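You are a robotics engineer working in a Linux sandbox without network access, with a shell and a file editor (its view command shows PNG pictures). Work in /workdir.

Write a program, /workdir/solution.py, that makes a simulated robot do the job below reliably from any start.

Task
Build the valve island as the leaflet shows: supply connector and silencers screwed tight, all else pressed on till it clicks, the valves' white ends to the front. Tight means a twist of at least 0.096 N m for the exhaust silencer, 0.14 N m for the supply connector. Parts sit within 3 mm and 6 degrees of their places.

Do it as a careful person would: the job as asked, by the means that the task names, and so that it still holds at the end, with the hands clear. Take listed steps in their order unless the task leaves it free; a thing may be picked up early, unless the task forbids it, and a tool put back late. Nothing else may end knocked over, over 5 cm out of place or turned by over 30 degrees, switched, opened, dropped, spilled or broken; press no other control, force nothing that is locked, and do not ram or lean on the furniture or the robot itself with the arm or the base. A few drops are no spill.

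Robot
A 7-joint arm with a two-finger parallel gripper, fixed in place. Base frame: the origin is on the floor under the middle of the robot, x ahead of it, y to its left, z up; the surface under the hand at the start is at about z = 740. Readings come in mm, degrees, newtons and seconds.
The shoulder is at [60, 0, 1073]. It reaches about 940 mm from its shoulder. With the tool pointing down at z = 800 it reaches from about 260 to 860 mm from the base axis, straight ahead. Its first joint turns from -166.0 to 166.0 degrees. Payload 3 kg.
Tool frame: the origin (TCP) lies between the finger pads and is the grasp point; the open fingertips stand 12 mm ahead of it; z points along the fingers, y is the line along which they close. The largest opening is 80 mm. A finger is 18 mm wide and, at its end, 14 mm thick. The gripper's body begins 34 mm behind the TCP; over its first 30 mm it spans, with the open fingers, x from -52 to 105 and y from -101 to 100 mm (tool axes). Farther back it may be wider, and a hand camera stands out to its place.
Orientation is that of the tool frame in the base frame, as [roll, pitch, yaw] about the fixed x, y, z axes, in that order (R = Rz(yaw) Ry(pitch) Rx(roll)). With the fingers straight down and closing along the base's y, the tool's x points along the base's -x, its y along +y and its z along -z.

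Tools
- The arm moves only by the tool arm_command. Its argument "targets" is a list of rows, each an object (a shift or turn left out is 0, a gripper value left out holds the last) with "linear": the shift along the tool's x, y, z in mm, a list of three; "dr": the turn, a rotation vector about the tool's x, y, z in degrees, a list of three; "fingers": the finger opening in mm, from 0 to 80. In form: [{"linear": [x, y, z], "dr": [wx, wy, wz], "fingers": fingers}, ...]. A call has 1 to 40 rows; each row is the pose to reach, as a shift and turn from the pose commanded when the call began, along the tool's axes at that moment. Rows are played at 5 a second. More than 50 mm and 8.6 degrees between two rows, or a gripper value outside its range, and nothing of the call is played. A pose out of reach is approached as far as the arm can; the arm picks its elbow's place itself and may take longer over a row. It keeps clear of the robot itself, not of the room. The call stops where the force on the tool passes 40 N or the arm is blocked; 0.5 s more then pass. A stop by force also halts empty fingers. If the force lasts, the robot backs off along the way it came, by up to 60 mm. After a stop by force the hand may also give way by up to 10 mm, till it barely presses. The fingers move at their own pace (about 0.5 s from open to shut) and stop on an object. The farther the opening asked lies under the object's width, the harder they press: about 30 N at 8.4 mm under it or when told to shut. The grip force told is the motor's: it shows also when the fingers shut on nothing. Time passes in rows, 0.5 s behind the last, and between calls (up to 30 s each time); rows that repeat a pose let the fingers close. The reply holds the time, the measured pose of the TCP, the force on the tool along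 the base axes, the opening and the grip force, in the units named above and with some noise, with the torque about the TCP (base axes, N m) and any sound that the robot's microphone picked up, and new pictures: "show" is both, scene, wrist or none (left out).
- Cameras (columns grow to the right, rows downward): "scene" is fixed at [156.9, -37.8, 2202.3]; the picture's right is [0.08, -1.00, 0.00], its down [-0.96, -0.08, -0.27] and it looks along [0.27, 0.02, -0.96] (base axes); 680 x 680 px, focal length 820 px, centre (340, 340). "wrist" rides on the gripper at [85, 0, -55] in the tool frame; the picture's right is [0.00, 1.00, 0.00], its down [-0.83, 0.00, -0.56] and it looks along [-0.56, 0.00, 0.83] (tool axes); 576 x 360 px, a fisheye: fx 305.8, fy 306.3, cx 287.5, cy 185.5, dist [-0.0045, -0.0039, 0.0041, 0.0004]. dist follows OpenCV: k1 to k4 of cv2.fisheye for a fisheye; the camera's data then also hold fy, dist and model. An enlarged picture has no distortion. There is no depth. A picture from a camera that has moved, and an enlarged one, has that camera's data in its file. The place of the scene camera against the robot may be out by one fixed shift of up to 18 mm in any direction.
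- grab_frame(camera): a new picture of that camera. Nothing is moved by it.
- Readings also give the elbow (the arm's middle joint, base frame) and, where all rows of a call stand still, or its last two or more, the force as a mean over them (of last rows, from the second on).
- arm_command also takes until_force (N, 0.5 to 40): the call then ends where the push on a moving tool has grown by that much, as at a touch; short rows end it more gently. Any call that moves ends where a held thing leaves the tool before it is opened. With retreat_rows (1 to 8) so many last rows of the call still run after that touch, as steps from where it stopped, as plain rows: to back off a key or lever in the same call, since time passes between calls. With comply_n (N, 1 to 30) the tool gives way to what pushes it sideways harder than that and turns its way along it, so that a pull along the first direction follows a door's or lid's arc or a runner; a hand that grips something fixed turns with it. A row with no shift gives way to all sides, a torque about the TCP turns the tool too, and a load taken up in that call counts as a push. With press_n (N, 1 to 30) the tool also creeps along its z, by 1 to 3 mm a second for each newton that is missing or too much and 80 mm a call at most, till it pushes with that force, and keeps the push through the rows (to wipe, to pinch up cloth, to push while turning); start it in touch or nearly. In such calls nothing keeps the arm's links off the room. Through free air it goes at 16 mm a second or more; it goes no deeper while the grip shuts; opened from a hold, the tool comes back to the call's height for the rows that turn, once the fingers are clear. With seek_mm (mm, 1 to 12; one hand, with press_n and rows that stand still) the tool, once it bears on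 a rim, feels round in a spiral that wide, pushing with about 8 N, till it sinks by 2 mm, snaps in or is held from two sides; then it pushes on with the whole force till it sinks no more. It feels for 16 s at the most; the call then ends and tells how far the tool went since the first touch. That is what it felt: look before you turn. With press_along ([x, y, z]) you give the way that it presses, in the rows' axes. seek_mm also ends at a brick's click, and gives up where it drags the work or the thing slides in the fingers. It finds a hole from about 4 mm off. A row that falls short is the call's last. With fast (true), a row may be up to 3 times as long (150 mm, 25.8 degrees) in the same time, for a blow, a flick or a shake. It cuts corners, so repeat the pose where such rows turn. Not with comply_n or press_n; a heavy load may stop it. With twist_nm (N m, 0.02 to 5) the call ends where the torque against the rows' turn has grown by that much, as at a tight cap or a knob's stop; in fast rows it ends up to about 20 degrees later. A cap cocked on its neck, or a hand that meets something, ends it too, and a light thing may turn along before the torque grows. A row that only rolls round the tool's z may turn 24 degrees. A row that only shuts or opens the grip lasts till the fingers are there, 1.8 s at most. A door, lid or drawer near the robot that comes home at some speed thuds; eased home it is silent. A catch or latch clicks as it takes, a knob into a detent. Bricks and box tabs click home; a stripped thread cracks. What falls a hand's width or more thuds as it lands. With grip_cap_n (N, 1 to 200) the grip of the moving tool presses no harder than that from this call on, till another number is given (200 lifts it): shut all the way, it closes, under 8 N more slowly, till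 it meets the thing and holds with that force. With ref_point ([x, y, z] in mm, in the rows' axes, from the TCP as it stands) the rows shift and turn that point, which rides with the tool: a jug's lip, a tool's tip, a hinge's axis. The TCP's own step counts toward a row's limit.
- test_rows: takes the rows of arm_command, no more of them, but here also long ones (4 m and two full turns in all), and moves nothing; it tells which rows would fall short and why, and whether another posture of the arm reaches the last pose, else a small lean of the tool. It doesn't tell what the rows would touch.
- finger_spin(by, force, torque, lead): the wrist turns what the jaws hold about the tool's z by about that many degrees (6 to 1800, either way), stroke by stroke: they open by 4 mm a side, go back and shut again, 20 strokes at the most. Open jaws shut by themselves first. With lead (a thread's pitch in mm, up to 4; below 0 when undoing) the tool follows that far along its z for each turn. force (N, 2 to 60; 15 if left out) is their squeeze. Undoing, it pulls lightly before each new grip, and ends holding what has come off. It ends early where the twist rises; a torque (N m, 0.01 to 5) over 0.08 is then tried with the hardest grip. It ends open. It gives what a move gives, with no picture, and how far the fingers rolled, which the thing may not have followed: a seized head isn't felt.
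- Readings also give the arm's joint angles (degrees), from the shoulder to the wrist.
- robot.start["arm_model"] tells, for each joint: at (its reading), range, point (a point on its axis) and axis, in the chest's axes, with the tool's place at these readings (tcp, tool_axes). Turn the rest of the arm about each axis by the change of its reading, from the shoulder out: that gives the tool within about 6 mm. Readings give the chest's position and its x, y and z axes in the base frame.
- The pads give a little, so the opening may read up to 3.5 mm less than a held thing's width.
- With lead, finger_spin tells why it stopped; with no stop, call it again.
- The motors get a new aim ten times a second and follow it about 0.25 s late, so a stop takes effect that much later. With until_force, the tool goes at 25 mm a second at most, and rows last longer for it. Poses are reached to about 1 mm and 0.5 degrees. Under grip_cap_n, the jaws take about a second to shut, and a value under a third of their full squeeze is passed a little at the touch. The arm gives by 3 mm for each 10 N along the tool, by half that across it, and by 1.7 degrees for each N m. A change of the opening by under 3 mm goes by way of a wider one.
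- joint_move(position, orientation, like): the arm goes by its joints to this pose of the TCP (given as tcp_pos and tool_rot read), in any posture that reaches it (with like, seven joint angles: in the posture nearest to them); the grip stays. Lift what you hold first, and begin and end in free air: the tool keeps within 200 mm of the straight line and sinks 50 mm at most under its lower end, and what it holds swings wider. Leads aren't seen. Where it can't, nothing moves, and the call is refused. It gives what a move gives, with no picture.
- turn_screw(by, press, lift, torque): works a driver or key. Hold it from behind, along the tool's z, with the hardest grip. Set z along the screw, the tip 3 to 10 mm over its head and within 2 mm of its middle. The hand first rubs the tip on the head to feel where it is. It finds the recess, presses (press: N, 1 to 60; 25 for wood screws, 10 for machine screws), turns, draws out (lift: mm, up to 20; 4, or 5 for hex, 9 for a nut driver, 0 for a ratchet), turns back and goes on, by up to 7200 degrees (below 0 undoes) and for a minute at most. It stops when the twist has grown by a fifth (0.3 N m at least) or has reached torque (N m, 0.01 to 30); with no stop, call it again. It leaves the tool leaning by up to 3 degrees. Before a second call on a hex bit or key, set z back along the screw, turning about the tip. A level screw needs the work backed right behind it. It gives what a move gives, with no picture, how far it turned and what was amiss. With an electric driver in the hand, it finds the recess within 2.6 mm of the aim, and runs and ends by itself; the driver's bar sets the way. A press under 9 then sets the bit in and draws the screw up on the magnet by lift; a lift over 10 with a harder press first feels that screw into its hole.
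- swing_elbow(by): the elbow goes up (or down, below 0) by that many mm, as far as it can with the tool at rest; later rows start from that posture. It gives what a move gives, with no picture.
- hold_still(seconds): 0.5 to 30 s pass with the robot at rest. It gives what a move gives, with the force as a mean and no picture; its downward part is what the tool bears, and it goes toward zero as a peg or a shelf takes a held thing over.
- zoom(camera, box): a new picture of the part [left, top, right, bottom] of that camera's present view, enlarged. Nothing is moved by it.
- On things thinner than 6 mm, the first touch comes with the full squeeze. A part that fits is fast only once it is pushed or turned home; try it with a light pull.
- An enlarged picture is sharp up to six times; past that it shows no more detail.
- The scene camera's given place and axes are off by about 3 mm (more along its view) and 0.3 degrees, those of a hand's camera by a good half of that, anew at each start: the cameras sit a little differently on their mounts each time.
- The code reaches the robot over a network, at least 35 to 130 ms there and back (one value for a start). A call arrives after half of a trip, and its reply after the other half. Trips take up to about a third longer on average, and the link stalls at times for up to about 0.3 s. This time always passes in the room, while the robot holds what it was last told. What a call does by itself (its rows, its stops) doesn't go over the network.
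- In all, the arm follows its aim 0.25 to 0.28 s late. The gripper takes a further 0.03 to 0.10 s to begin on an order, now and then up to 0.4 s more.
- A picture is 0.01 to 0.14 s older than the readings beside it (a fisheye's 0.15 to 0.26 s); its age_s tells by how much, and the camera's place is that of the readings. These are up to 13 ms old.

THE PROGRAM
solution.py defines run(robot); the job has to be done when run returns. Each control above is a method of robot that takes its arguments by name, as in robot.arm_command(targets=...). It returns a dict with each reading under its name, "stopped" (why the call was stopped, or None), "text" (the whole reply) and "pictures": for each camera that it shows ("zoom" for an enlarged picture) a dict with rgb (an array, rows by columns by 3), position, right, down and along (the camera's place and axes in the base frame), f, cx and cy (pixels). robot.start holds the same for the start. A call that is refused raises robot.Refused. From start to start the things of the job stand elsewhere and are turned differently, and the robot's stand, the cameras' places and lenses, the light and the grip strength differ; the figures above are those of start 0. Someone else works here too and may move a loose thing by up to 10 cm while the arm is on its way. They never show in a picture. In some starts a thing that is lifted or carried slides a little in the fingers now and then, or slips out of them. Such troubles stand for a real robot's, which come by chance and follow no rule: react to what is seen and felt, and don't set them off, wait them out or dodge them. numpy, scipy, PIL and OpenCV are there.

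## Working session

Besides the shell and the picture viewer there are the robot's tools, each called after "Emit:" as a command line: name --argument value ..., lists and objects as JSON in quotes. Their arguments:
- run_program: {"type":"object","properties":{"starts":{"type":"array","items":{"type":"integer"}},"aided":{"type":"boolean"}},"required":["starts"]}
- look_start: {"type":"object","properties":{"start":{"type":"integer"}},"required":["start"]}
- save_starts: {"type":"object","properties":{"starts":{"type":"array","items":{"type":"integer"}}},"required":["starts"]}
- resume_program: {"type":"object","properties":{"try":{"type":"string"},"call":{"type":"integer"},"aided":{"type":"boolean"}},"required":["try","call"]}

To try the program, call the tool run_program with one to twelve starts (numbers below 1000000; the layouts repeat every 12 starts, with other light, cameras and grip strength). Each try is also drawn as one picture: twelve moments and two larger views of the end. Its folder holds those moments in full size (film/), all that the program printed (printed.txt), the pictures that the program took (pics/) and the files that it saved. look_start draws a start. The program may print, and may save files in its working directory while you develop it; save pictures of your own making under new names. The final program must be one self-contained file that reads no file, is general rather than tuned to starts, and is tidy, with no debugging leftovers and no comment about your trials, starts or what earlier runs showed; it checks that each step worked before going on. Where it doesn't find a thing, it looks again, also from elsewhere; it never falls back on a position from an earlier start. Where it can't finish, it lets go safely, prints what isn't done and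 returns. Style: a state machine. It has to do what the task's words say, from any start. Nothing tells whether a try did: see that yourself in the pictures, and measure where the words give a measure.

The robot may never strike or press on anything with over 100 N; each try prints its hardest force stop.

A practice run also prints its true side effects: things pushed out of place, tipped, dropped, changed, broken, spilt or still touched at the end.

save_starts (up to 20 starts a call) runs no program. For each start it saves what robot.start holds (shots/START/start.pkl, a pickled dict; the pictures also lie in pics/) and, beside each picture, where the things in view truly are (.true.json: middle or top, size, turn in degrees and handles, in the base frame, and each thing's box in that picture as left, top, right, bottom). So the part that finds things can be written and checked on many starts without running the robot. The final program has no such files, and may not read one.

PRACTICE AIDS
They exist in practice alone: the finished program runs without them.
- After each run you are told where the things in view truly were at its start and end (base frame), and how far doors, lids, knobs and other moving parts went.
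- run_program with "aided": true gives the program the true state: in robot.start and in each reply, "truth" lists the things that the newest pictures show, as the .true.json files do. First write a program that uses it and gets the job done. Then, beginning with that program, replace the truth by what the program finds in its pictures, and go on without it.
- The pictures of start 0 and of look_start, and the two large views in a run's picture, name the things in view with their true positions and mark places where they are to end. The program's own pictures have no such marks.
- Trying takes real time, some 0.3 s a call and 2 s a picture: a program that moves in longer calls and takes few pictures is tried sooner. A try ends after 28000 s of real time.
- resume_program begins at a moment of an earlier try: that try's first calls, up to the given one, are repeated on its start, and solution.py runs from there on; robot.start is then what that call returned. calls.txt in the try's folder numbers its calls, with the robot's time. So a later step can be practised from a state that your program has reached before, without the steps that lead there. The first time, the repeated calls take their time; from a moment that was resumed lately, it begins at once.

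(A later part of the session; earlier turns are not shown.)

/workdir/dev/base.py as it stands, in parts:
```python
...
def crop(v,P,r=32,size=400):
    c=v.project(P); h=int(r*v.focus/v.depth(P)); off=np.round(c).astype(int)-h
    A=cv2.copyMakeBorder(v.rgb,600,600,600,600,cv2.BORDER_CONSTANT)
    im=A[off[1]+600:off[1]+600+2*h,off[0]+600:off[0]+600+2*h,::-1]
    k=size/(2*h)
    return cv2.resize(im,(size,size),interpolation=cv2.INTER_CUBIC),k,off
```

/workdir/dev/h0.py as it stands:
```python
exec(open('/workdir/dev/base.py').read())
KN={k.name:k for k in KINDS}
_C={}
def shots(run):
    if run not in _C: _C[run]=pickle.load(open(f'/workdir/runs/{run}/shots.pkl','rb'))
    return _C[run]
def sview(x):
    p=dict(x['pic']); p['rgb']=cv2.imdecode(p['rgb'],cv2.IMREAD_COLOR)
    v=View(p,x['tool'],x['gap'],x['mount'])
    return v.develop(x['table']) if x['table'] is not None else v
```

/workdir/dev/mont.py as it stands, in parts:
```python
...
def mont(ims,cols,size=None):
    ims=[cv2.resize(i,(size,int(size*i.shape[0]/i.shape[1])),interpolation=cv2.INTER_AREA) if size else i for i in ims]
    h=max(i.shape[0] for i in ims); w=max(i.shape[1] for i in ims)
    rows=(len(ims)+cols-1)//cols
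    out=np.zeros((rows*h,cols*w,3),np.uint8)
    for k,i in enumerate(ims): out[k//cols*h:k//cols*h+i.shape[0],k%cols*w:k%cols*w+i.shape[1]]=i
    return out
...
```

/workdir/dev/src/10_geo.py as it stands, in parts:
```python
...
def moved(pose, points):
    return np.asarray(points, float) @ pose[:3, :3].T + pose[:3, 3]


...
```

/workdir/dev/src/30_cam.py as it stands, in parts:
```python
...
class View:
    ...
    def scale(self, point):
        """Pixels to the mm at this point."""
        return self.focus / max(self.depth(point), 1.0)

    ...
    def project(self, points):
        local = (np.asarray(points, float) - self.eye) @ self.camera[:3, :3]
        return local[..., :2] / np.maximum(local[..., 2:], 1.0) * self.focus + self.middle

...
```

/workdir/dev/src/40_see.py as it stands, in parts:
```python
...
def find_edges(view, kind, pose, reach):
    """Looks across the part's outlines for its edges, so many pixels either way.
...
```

View /workdir/v/h4.png

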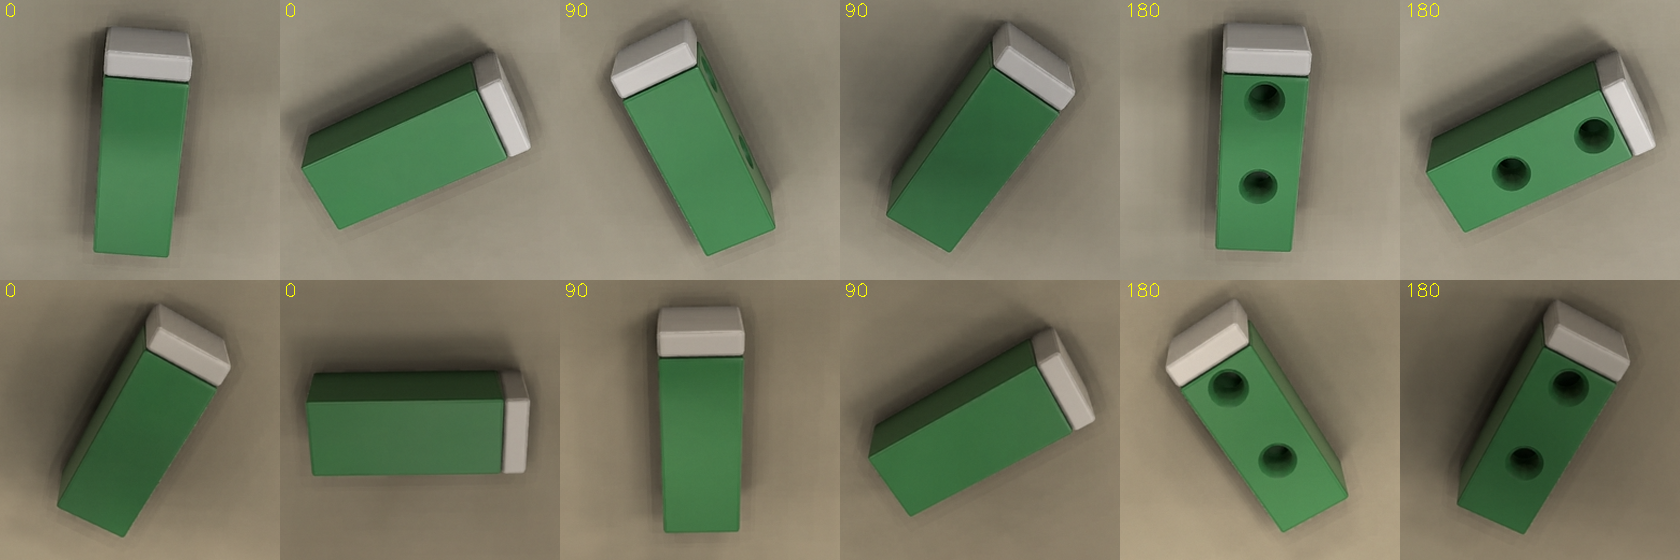

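```bash
cd /workdir; cat > dev/h5.py <<'EOF'
exec(open('/workdir/dev/h0.py').read())
ims=[]
for run,i in eval(sys.argv[1]):
    x=shots(run)[i]; v=sview(x); k=KN[x['kind']]; pose=v.tool@x['held']
    c=moved(pose,k.centre); im,kk,off=crop(v,c,24 if k.height<35 and x['gap']<30 else 32,560); im=np.uint8(255*(im/255.)**0.55)
    P,px,ac,su=find_edges(v,k,pose,int(1.5*v.scale(c)))
    for p,q,s in zip(v.project(moved(pose,P)),px,su):
        cv2.circle(im,tuple(np.round((p+0.5-off)*kk-0.5).astype(int)),1,(0,255,255),-1)
        cv2.circle(im,tuple(np.round((q+0.5-off)*kk-0.5).astype(int)),2,(0,0,255) if s>0.4 else (255,0,0),-1)
    ims.append(im)
cv2.imwrite('v/h5.png',mont(ims,3))
EOF
python3 dev/h5.py "[('013_start37',24),('013_start37',30),('013_start37',42),('012_start38',24),('010_start24',48),('010_start24',155)]"
```

```text
(no output)
```

View /workdir/v/h5.png

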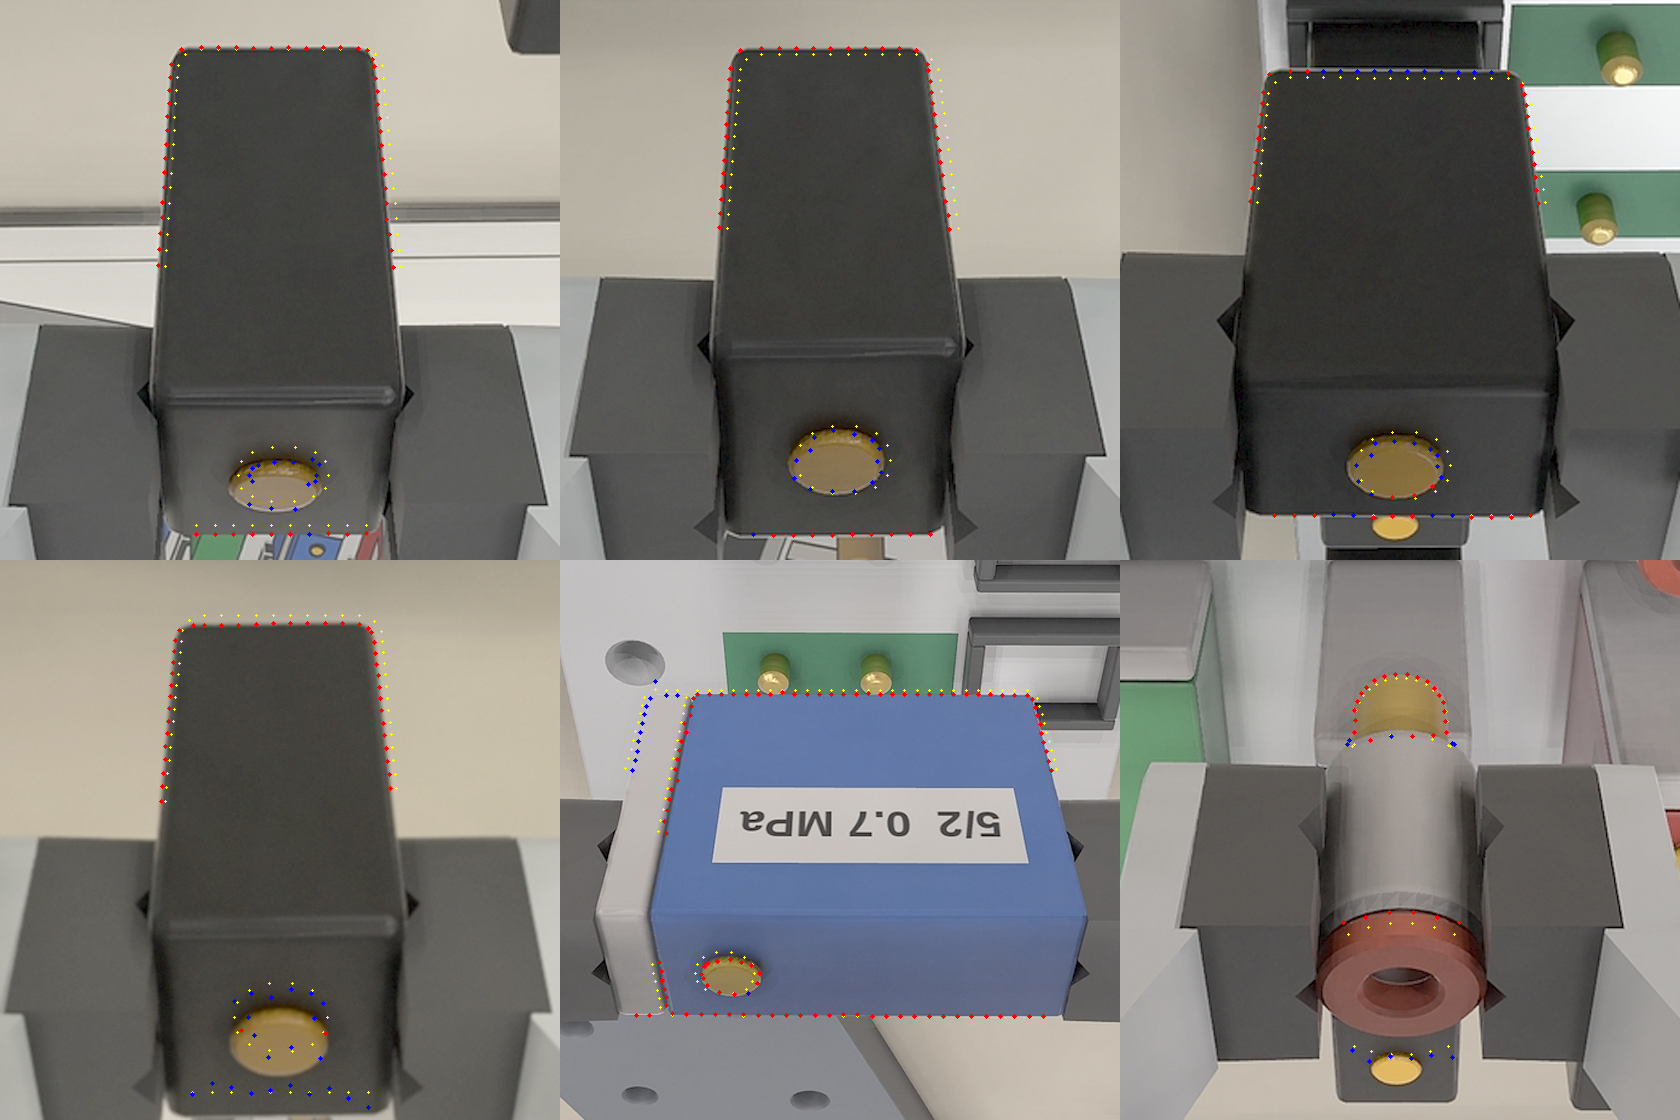

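```bash
cd /workdir; ls; ls dev dev/src; wc -l dev/src/*.py; cat dev/mk.sh; cat dev/src/10_geo.py dev/src/20_parts.py
```

```text
dev
pics
runs
shots
solution.py
start0
v
dev:
an1.py
base.py
c1.py
c10.py
c11.py
c12.py
c2.py
c3.py
c4.py
c5.py
c6.py
c7.py
c8.py
c9.py
cal.pkl
cal1.py
cal2.py
cal4.pkl
dbg.py
e1.py
e2.py
e3.py
e4.py
e5.py
e6.py
e7.py
e8.py
h0.py
h1.py
h2.py
h3.py
h4.py
h5.py
lg.sh
lib0.py
mk.sh
mont.py
ov.py
rooms.pkl
src
w1.py

dev/src:
10_geo.py
20_parts.py
30_cam.py
35_man.py
40_see.py
45_room.py
50_arm.py
60_plan.py
80_job.py
   85 dev/src/10_geo.py
  121 dev/src/20_parts.py
  102 dev/src/30_cam.py
   97 dev/src/35_man.py
  214 dev/src/40_see.py
  195 dev/src/45_room.py
  118 dev/src/50_arm.py
  179 dev/src/60_plan.py
  426 dev/src/80_job.py
 1537 total
cd /workdir; cat dev/src/*.py dev/dbg.py $@ > solution.py; python3 -c "import solution"
import itertools
import math
from dataclasses import dataclass, replace

import cv2
import numpy as np
from numpy.linalg import inv, norm
from scipy.ndimage import map_coordinates
from scipy.optimize import least_squares
from scipy.spatial import ConvexHull
from scipy.spatial.transform import Rotation


# ---------------------------------------------------------------- poses (4 x 4 matrices; mm and degrees)

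def shift(x=0.0, y=0.0, z=0.0):
    pose = np.eye(4)
    pose[:3, 3] = x, y, z
    return pose


def turn(x=0.0, y=0.0, z=0.0):
    """The turn by this rotation vector."""
    pose = np.eye(4)
    pose[:3, :3] = cv2.Rodrigues(np.radians(np.array([x, y, z], float)))[0]
    return pose


def nudge(six):
    return shift(*six[:3]) @ turn(*six[3:])


def rotvec(pose):
    return Rotation.from_matrix(pose[:3, :3]).as_rotvec(degrees=True)


def moved(pose, points):
    return np.asarray(points, float) @ pose[:3, :3].T + pose[:3, 3]


def placed(pose, point):
    """The same attitude at another point."""
    pose = pose.copy()
    pose[:3, 3] = point
    return pose


def unit(vectors):
    return vectors / np.maximum(norm(vectors, axis=-1, keepdims=True), 1e-9)


def angle(a, b):
    return math.degrees(math.acos(np.clip(unit(np.asarray(a, float)) @ unit(np.asarray(b, float)), -1, 1)))


def bearing(vector):
    return math.degrees(math.atan2(vector[1], vector[0]))


def wrap(degrees, middle=0.0):
    return (degrees - middle + 180) % 360 - 180 + middle


def swing(a, b):
    """The least turn that takes direction a to direction b."""
    axis = np.cross(a, b)
    if norm(axis) < 1e-6:
        axis = np.cross(a, [0.6, 0.8, 0.0])
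    return turn(*unit(axis) * angle(a, b))


UP = np.array([0.0, 0.0, 1.0])
DOWN = np.diag([-1.0, 1.0, -1.0, 1.0])


def tool_at(point, heading, lean=0.0):
    """Fingers down, the camera looking along the heading; a positive lean raises the camera."""
    return shift(*point) @ turn(z=heading) @ DOWN @ turn(y=lean)


def split(tool):
    """A tool's attitude as its slant (a level rotation vector) and its heading."""
    slant = swing(-UP, tool[:3, 2])
    return rotvec(slant), bearing(-(slant.T @ tool)[:3, 0])



# ---------------------------------------------------------------- the parts

class Solid:
    """A convex piece of one colour, with points strung along its edges."""

    def __init__(self, colour, corners):
        hull = ConvexHull(corners)
        self.colour, self.corners = colour, np.array(corners, float)
        self.planes = np.unique(hull.equations.round(5), axis=0)
        edges = []
        for face, others in enumerate(hull.neighbors):
            for k, other in enumerate(others):
                normals = hull.equations[[face, other], :3]
                if other > face and normals[0] @ normals[1] < 0.9999:
                    a, b = self.corners[np.delete(hull.simplices[face], k)]
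                    count = int(norm(b - a) / 1.5 + 0.5)
                    edges += [[a + (b - a) * (i + 0.5) / count, unit(b - a), *normals] for i in range(count)]
        self.edges = np.array(edges)

    def hides(self, points, eye):
        """Which of the points lie behind this piece."""
        above = points @ self.planes[:, :3].T + self.planes[:, 3] + 0.15
        rate = (eye - points) @ self.planes[:, :3].T
        share = -above / np.where(abs(rate) < 1e-9, 1e-9, rate)
        return np.where(rate < -1e-9, share, 0).max(1) < np.where(rate >= -1e-9, share, 1).min(1)


def block(colour, back, front, width, height, bevel=0.5):
    spans = np.array([[back, front], [-width / 2, width / 2], [0, height]], float)
    return Solid(colour, [corner for axis in np.eye(3) for corner in
                          itertools.product(*spans + np.outer(1 - axis, [bevel, -bevel]))])


def drum(colour, *rings, sides=24, x=0.0):
    """A round or six-sided piece through rings given as (height, diameter)."""
    turns = np.arange(sides) * 2 * math.pi / sides
    return Solid(colour, [[x + d / 2 * math.cos(t), d / 2 * math.sin(t), z] for z, d in rings for t in turns])


def slab(colour, height, *dots):
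    return [block('white', -24, -18.9, 18, height - 0.2), block(colour, -18.9, 24, 18, height - 0.2),
            *(drum('yellow', (height - 0.2, 5.9), (height + 0.7, 5.9), sides=12, x=x) for x in dots)]


@dataclass(eq=False)
class Kind:
    """A kind of part. Its frame lies at its foot, z up; a white end is toward -x."""
    name: str
    colour: str
    height: float
    symmetry: int           # the turn about z after which it looks the same; 0 for any
    pieces: list
    patch: tuple            # the least and the most of its colour that a picture shows (square mm)
    grip: float             # the TCP's height over its foot when held
    flank: tuple            # from where to where over its foot the pads may lie
    faces: list             # how it can be gripped: the tool's headings, the width, the face's half breadth
    entry: float            # the foot's height over the manifold where it first can touch
    twist: float = 0.0      # the torque to screw it tight with (N m); 0 if it is pressed on

    def __post_init__(self):
        self.corners = np.concatenate([piece.corners for piece in self.pieces])
        self.centre = np.array([0, 0, self.height / 2])
        self.boxy = self.symmetry >= 180

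    def attitudes(self):
        """The ways in which it can rest, in groups, the likeliest first."""
        def spun(rests, span=360):
            return [turn(z=yaw) @ rest for rest in rests for yaw in range(0, max(span, 1), 15)]
        sides = [turn(x=90), turn(y=90)] if self.boxy else [turn(x=90)]
        if self.symmetry < 360:
            return [spun([turn()], self.symmetry), spun(sides) + spun([turn(x=180)], self.symmetry)]
        return [spun([turn()]), spun([turn(x=22), turn(x=-22), turn(y=18), turn(y=-18)]),
                spun(sides + [turn(x=-90), turn(y=-90), turn(x=180)])]


ALL_ROUND = range(0, 360, 15)
SLAB_FACES = [((0, 180), 18, 23), ((90, 270), 48, 8)]
CONNECTOR = Kind('supply connector', 'blue', 40, 60, [
    drum('metal', (0, 11), (1.5, 13), (10, 13)), drum('metal', (10, 26.6), (28, 26.6), sides=6),
    drum('metal', (28, 20), (36, 20)), drum('blue', (36, 19), (39.4, 19), (40, 18))],
    patch=(35, 700), grip=26, flank=(10, 28), faces=[(range(0, 360, 60), 23, 5)], entry=0, twist=0.2)
SILENCER = Kind('exhaust silencer', 'brown', 45, 60, [
    drum('metal', (0, 10), (9, 10)), drum('brown', (9.4, 19.8), (15, 19.8), sides=6),
    drum('brown', (15, 18), (42.6, 18), (45, 14.4))],
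    patch=(150, 3000), grip=34, flank=(16, 42), faces=[(ALL_ROUND, 18, 0)], entry=0, twist=0.14)
COVER = Kind('blanking cover', 'green', 18, 360, slab('green', 18),
             patch=(250, 3000), grip=20, flank=(1, 17), faces=SLAB_FACES, entry=6)
SINGLE = Kind('single valve', 'blue', 32, 360, slab('blue', 32, -11.5),
              patch=(480, 9000), grip=27, flank=(1, 31), faces=SLAB_FACES, entry=6)
DOUBLE = Kind('double valve', 'red', 38, 360, slab('red', 38, -11.5, 17),
              patch=(400, 9000), grip=32, flank=(1, 37), faces=SLAB_FACES, entry=6)
COIL = Kind('solenoid coil', 'black', 34, 180, [
    block('black', -12, 12, 18, 33.4, 1.2), drum('yellow', (33.4, 6.9), (34.7, 6.9), sides=12)],
    patch=(220, 9000), grip=32, flank=(1, 32), faces=[((0, 180), 18, 10), ((90, 270), 24, 7)], entry=7)
FITTING = Kind('hose fitting', 'red', 31, 0, [
    drum('brown', (0, 7.7), (1, 8.7), (10, 8.7)), drum('white', (10, 14), (27.2, 14), (28, 13)),
    drum('red', (28, 13), (30.5, 13), (31, 12))],
    patch=(18, 400), grip=25, flank=(10, 30), faces=[(ALL_ROUND, 14, 0)], entry=0)
KINDS = [DOUBLE, SINGLE, COVER, SILENCER, COIL, CONNECTOR, FITTING]     # the larger of a colour first


class Thing:
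    """A part at a pose; its score tells how well the pictures bear that out."""

    def __init__(self, kind, pose, score=1.0):
        self.kind, self.pose, self.score = kind, pose, score
        self.failures = 0

    @property
    def centre(self):
        return moved(self.pose, self.kind.centre)

    @property
    def tilt(self):
        return angle(self.pose[:3, 2], UP)

    @property
    def lowest(self):
        return moved(self.pose, self.kind.corners)[:, 2].min()
```

```bash
cd /workdir; cat dev/src/80_job.py
```

```text
# ---------------------------------------------------------------- the job

THREAD = 1.5    # the ports' pitch


@dataclass
class Step:
    kind: Kind
    place: str
    foot: tuple             # where the part's foot ends, in the manifold's frame
    done: bool = False
    tries: int = 0
    thing: Thing = None     # the part that was put there


def leaflet_steps():
    steps = [Step(CONNECTOR, 'the supply port', (0, 122, -10)),
             Step(SILENCER, 'the rear exhaust port', (30, -122, -9)),
             Step(SILENCER, 'the front exhaust port', (-28, -122, -9))]
    for kind, stations, x, z in ((COVER, [3], 0, 0), (SINGLE, [2, 4], 0, 0), (DOUBLE, [1, 5], 0, 0),
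                                 (COIL, [1, 2, 4, 5], 40, 0), (FITTING, [1, 2, 4, 5], -41, -10)):
        steps += [Step(kind, f'station {n}', (x, STATIONS[n - 1], z)) for n in stations]
    return steps


class Job:
    """The state machine. Each state is a method that returns the next one."""
    TRIES = 12          # picks and searches that one step may take

    def __init__(self, robot):
        self.robot, self.arm = robot, Arm(robot)
        self.steps = leaflet_steps()
        self.mount, self.table_colour, self.room = MOUNT, None, None
        self.survey_views, self.close_views, self.surveys = [], [], 0
        self.step = self.thing = self.plan = self.held = None
        self.balks = 0      # how often the held part could not be brought where it should go

    def run(self):
        state, refusals = self.find_manifold, 0
        while state and refusals < 10:
            try:
                state = state()
            except self.robot.Refused as refusal:
                print('A move was refused:', refusal)
                state, refusals = self.recover if self.step else self.find_manifold, refusals + 1
        missing = [f'{step.kind.name} on {step.place}' for step in self.steps if not step.done]
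        print('Not done: ' + ', '.join(missing) if missing else 'The valve island is built.')

    # -- looking and moving

    def look(self, point=None, radius=1000.0):
        """An enlarged picture of what lies round the point, or the widest one."""
        point = moved(self.arm.pose @ MOUNT, 200 * UP) if point is None else point
        reply = self.robot.zoom(camera='wrist', box=zoom_box(self.arm.pose, point, radius))
        view = View(reply['pictures']['zoom'], self.arm.pose, self.arm.gap, self.mount)
        return view if self.table_colour is None else view.develop(self.table_colour)

    def travel(self, pose, opening=None):
        """Goes to a pose by a clear way; False if the arm was stopped."""
        poses = [self.arm.pose]
        for stop in route(self.room, self.arm.pose, pose, max(self.arm.gap, opening or 0), self.held):
            if norm(stop - poses[-1]) > 0.01:
                poses += between(poses[-1], stop, 30 if self.held else 45)
        return self.arm.play(poses[1:] + [pose], opening)

    def overlook(self, point, heading, slope, distance):
        """A wide picture from high up."""
        pose = aimed(point, heading, slope, distance)
        while reach(pose) > REACH - 10 or clearance(hand(pose, 80), self.room.obstacles()) < 25 and reach(pose) > 400:
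            pose = drawn_in(pose, 10)
        self.travel(pose, 80)
        return self.look()

    def lower(self, pose, heights, force):
        """Comes down toward a pose in steps, each making good the last one's miss; False at a touch."""
        return all(self.arm.move(shift(*way_out(pose) * height) @ pose, 5, until_force=force) for height in heights)

    def rise(self, by, **options):
        return self.arm.move(shift(*way_out(self.arm.pose) * by) @ self.arm.pose, 12, **options)

    def release(self):
        """Takes the load off, opens the fingers and draws them off the part."""
        if self.arm.force[2] > 2:
            self.rise(0.2 * self.arm.force[2])
        self.arm.grip(self.plan.release, 3)
        self.held = None
        self.rise(35)

    @property
    def seat(self):
        return self.room.manifold @ shift(*self.step.foot)

    @property
    def gripping(self):
        return -4.5 < self.arm.gap - self.plan.grip.width < 5 + self.plan.grip.skew

    @property
    def in_hand(self):
        return Thing(self.held.kind, self.arm.pose @ self.held.pose)

    @property
    def short(self):
        """How far the held part still stands over its goal."""
        return self.in_hand.pose[2, 3] - self.plan.goal[2, 3]

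    # -- getting to know the table

    def find_manifold(self):
        scene, table = self.robot.start['pictures']['scene'], 740.0
        middle = scene['position'] + scene['along'] * (table - scene['position'][2]) / scene['along'][2]
        for side, out in itertools.product((0, 20, -20, 40, -40, 60, -60), (440, 330)):
            heading = bearing(middle - SHOULDER) + side
            self.arm.move(tool_at(moved(shift(*SHOULDER) @ turn(z=heading), [out, 0, -40]), heading, 10), fingers=80)
            manifold = spot_manifold(self.look(), table + DECK)
            if manifold is not None:
                self.room = Room(manifold)
                return self.survey
        print('The manifold was not found.')
        return None

    def survey(self):
        """Wide pictures of the whole table, each time from other places."""
        manifold, variant = self.room.manifold, self.surveys % 3
        across = np.array([-390, -130, 130, 390] if variant == 0 else [-480, -240, 0, 240, 480])
        rows = [((-130, 19, 330), (110, 29, 360)), ((-230, 12, 330), (50, 14, 330)), ((-170, 22, 360), (170, 26, 380))][variant]
        heading = bearing(manifold[:3, 0]) + (0, 35, -35)[variant]
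        self.survey_views = [self.overlook(moved(manifold, [x, y * way, -20]), heading, slope, distance)
                             for (x, slope, distance), way in zip(rows, (1, -1)) for y in across]
        self.surveys += 1
        if self.table_colour is not None:
            return self.take_stock
        self.table_colour = np.median([view.rgb[100:300].reshape(-1, 3) for view in self.survey_views[:4]], (0, 1))
        self.room.find_leaflet([view.develop(self.table_colour) for view in self.survey_views])
        return self.calibrate

    def calibrate(self):
        """Measures the manifold's pose and the camera's mount: by sight from all sides, the height by a light touch."""
        manifold, views = self.room.manifold, []
        for side, heading, slope in ((-70, 0, 14), (0, 75, 34), (70, 0, 14), (0, 0, 49), (0, -75, 34)):
            pose = aimed(moved(manifold, [0, side, 0]), bearing(manifold[:3, 0]) + heading, slope, 200)
            if clearance(hand(pose, 80), self.room.obstacles()) > 15:
                self.travel(pose, 80)
                views.append(self.look(manifold[:3, 3], 95))
        views += [view for view in self.survey_views if view.sees(manifold[:3, 3])]
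        self.mount, manifold, miss = calibrate(views, manifold)
        if miss > 0.7:
            self.table_colour = None
            return self.find_manifold if self.surveys < 3 else None
        touch = tool_at(moved(manifold, [-5, 97, 12]), bearing(manifold[:3, 0]))
        self.travel(shift(z=25) @ touch, 0)
        if not self.lower(touch, (7,), 3) or not self.arm.move(shift(z=-7) @ touch, 0.7, until_force=3):
            self.arm.play([self.arm.pose] * 5, press_n=3)
            height = self.arm.point[2] - 12
            if abs(height - manifold[2, 3]) < 5:
                self.mount, manifold, _ = calibrate(views, shift(z=height - manifold[2, 3]) @ manifold, felt=True)
        self.rise(30)
        self.room = Room(manifold)
        for view in self.survey_views:
            view.remount(self.mount)
        return self.take_stock

    def take_stock(self):
        room, views = self.room, self.survey_views
        if not room.leaflet and not room.find_leaflet(views) and self.surveys < 3:
            return self.survey
        room.find_trays(views)
        room.loose = room.find_parts(views)
        self.survey_views = []
        return self.next_step

    # -- one part

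    def next_step(self):
        arm, room = self.arm, self.room
        while arm.pops:
            point = arm.pops.pop()
            for step in self.steps:
                if step.thing and not step.kind.twist and norm((step.thing.centre - point)[:2]) < 62:
                    step.done = False
        self.step = next((step for step in self.steps if not step.done and step.tries < self.TRIES), None)
        if not self.step:
            return self.inspect
        if arm.twisted:
            heading = bearing(room.manifold[:3, 3] - SHOULDER)
            if self.travel(tool_at(moved(shift(*SHOULDER) @ turn(z=heading), [420, 0, -60]), heading)):
                arm.untwist()
        self.step.tries += 1
        if self.step.thing:
            return self.feel_top
        things = [thing for thing in room.loose if thing.kind is self.step.kind]
        if not things:
            self.step.tries += 2
            return self.survey
        self.thing = min(things, key=lambda thing: norm(thing.centre - self.seat[:3, 3]) + 400 * thing.failures)
        return self.examine

    def examine(self):
        """Looks at the part closely from two sides, and at what stands round it."""
        room, old = self.room, self.thing
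        self.close_views = []
        for pose in viewpoints(room, old):
            self.travel(pose, 80)
            self.close_views.append(self.look(old.centre, 65))
        room.loose.remove(old)
        if not self.close_views:
            return self.next_step
        self.thing = locate(self.close_views, old.kind, old.centre, room.table)
        if min(likeness([view], self.thing) for view in self.close_views) < 0.25 or self.thing.score < SURE \
                or any(norm(self.thing.centre - other.centre) < 11 for other in room.fitted):
            self.thing = old
            return self.search
        self.thing.failures = old.failures
        room.update(self.close_views, self.thing)
        return self.choose_grip

    def search(self):
        """Looks round the place where a part was lost."""
        point = placed(self.thing.pose, self.thing.centre * [1, 1, 0] + UP * self.room.table)[:3, 3]
        heading = bearing(point - SHOULDER)
        self.room.update([self.overlook(point, heading + side, 20, 300) for side in (-40, 40)])
        return self.next_step

    def choose_grip(self):
        for self.plan in plans(self.room, self.thing, self.seat):
            tools = self.thing.pose @ self.plan.grip.hold, self.plan.goal @ self.plan.grip.hold
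            if self.arm.reaches([shift(z=rise) @ tool for tool in tools for rise in (40, 0, 40)]):
                return self.pick
        self.thing.failures += 1
        return self.next_step

    def pick(self):
        arm, room, thing, plan = self.arm, self.room, self.thing, self.plan
        thing.failures += 1
        tool = thing.pose @ plan.grip.hold
        if not self.travel(shift(*way_out(tool) * 40) @ tool, plan.grip.opening):
            return self.recover
        view = self.look(thing.centre, 42)
        if likeness([view], thing) < 0.3:
            return self.examine
        slack = [1, 1, 0.3, 0.3, 0.3, 2 if thing.kind.boxy else 0.01]
        thing.pose, _ = fit_edges(self.close_views + [view] * 2, thing.kind, thing.pose, slack, (1.5, 0.8))
        if self.lower(thing.pose @ plan.grip.hold, (16, 7, 0), 7):
            arm.grip(0, 3)
            if self.gripping:
                self.held, self.balks = self.feel_hold(), 0
                room.loose.remove(thing)
                return self.carry if self.rise(14, until_force=15) else self.let_go
            arm.grip(plan.grip.opening, 3)
        return self.recover

    def feel_hold(self):
        """The part's pose in the fingers, which have centred and squared it, made exact by a picture."""
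        tool, kind = self.arm.pose, self.thing.kind
        held = inv(tool) @ self.thing.pose
        centre = moved(held, kind.centre) * [1, 0, 1]
        if self.plan.grip.skew:
            return Thing(kind, held)
        held = shift(*centre) @ swing(held[:3, :3] @ self.plan.grip.hold[:3, 1], [0, 1, 0]) @ placed(held, 0) @ shift(*-kind.centre)
        view = self.look(moved(tool, centre), 36)
        pose, _ = fit_edges([view], kind, tool @ held, [0.5, 0.1, 0.05, 0.2, 0.3, 0.2], (1.5, 0.8, 0.6), pad_frame(tool))
        return Thing(kind, inv(tool) @ pose)

    def check_hold(self):
        """Follows a part that has slid in the fingers; False if the plan no longer suits the way it is held."""
        kind, plan = self.held.kind, self.plan
        seen = locate_held(self.look(self.in_hand.centre, 40), self.held)
        if seen is self.held:
            return True
        self.held = seen
        tool = plan.goal @ inv(seen.pose)
        if plan.seated and kind.twist and (angle(tool[:3, 2], -UP) > 2.5 or norm((tool - plan.goal)[:2, 3]) > 1.5):
            return False
        return clearance(hand(tool, max(plan.release, self.arm.gap)), self.room.obstacles(tool[:3, 3])) > 0

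    def carry(self):
        above = shift(z=55 if self.plan.seated else 30) @ self.plan.goal @ inv(self.held.pose)
        if not self.travel(above) or not self.gripping or not (self.plan.grip.skew or self.check_hold()):
            return self.recover
        if not self.plan.seated:
            return self.set_down
        return self.screw if self.held.kind.twist else self.press

    def line_up(self):
        """Brings the part down to just over its seat; False if it twice touched something on the way."""
        tool = self.plan.goal @ inv(self.held.pose)
        heights = self.held.kind.entry - self.step.foot[2] + np.array([20, 12, 6, 2])
        return any(self.gripping and self.lower(tool, heights, 6) for _ in range(2)) and self.gripping

    def sink(self, depth, force):
        """Goes straight down till the part stands this far over its goal or the push has grown to the force."""
        self.arm.move(shift(z=depth) @ self.plan.goal @ inv(self.held.pose), 1.2, until_force=force)

    def feel_in(self, force):
        self.arm.play([self.arm.pose] * 2, press_n=force, seek_mm=3, press_along=(-self.arm.pose[2, :3]).tolist())

    def press(self):
        arm = self.arm
        if not self.line_up():
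            return self.recover
        arm.heard = ''
        self.sink(-4, 12)
        if 'snap' not in arm.heard and self.gripping:
            self.feel_in(18)
        if 'snap' not in arm.heard:
            return self.recover
        self.release()
        return self.confirm

    def screw(self):
        arm, kind = self.arm, self.held.kind
        if not self.line_up():
            return self.recover
        self.sink(1, 5)
        if self.short > 7.5:
            self.feel_in(8)
        if self.short > 7.5 or not self.gripping:
            return self.recover
        for _ in range(7):
            arm.note(self.robot.finger_spin(by=360, force=15, torque=kind.twist, lead=THREAD))
            if arm.stopped:
                break
        if 'torque' not in arm.stopped:
            return self.unscrew
        self.held = None
        arm.grip(self.plan.grip.width + 16)
        self.rise(35)
        return self.confirm

    def unscrew(self):
        """Takes a part out again that did not go home."""
        arm, kind = self.arm, self.step.kind
        self.held = None
        self.travel(self.plan.goal @ shift(z=30) @ self.plan.grip.hold, self.plan.grip.width + 16)
        self.lower(self.plan.goal @ self.plan.grip.hold, (12, 3), 7)
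        arm.note(self.robot.finger_spin(by=-1800, force=30, torque=2 * kind.twist, lead=-THREAD))
        arm.grip(self.plan.grip.width + 16)
        self.rise(35)
        self.thing = Thing(kind, shift(z=6) @ self.seat)
        return self.search

    def set_down(self):
        if self.lower(self.plan.goal @ inv(self.held.pose), (14, 6), 4):
            self.sink(-8, 3)
        self.thing = self.in_hand
        self.release()
        self.room.loose.append(self.thing)
        self.step.tries += 1
        return self.examine if self.step.tries < self.TRIES else self.next_step

    # -- after a mishap

    def recover(self):
        """Backs off. A part that is still held goes to a free spot; one that is lost is looked for."""
        if not self.held:
            self.rise(40)
            return self.next_step
        self.balks += 1
        if not self.gripping or self.balks > 3 or not self.rise(30, until_force=15):
            return self.let_go
        grip = replace(self.plan.grip, cost=0, hold=inv(self.held.pose))
        for rests in ([turn()], ON_A_SIDE):
            for plan in cheapest(relays(self.room, self.in_hand, [grip], rests), 10):
                if self.arm.reaches([shift(z=rise) @ plan.goal @ grip.hold for rise in (40, 0)]):
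                    self.plan = plan
                    return self.carry
        return self.let_go

    def let_go(self):
        """Opens the fingers where they are, but not before what they hold rests on something."""
        arm = self.arm
        if self.gripping and arm.force[2] < 2:
            arm.move(shift(z=self.room.table - 8 - self.in_hand.lowest) @ arm.pose, 3, until_force=4)
        self.thing, self.held = self.in_hand, None
        arm.grip(self.plan.grip.width + 6, 3)
        self.rise(40)
        return self.search

    # -- checking

    def seen_seated(self, views, step):
        """Whether the pictures show the step's part in its place."""
        seat = self.room.manifold @ shift(*step.foot)
        starts = [seat @ turn(z=spin) for spin in ((0, 20, 40) if step.kind.twist else (0,))]
        slack = [1, 1, 1, 1, 1, 8 if step.kind.twist else 1]
        pose, support = max((fit_edges(views, step.kind, start, slack, (2.5, 1.5, 0.8)) for start in starts),
                            key=lambda fit: fit[1])
        score = 0.6 * likeness(views, Thing(step.kind, pose)) + 0.6 * support
        return norm(pose[:3, 3] - seat[:3, 3]) < 2.2 and score > 0.35

    def confirm(self):
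        step = self.step
        step.thing = Thing(step.kind, self.seat)
        self.room.fitted.append(step.thing)
        self.arm.grip(60)
        step.done = self.seen_seated([self.look(step.thing.centre, 42)], step)
        return self.next_step

    def feel_top(self):
        """Where there is doubt of a part, presses on it with the shut fingers, which also tells its height."""
        arm, step = self.arm, self.step
        tools = [tool_at(moved(self.seat, [0, 0, step.kind.height + 12]), bearing(self.seat[:3, 0]) + heading)
                 for heading in (0, 90)]
        around = self.room.obstacles(step.thing.centre, step.thing)
        tool = max(tools, key=lambda tool: clearance(hand(shift(z=-2) @ tool, 0), around))
        self.travel(shift(z=30) @ tool, 0)
        touched = not self.lower(tool, (14, 5), 4) or not arm.move(shift(z=-8) @ tool, 1.2, until_force=3 if step.kind.twist else 12)
        over = arm.point[2] - tool[2, 3]
        self.rise(35)
        step.done = abs(over) < 2.2
        if step.done:
            return self.next_step
        self.room.fitted.remove(step.thing)
        self.thing, step.thing = step.thing, None
        return self.unscrew if touched and step.kind.twist else self.search

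    def inspect(self):
        """A last look at the whole island, which leaves the hand clear of it."""
        manifold = self.room.manifold
        self.overlook(manifold[:3, 3], bearing(manifold[:3, 0]), 25, 330)
        return None


def run(robot):
    Job(robot).run()
```

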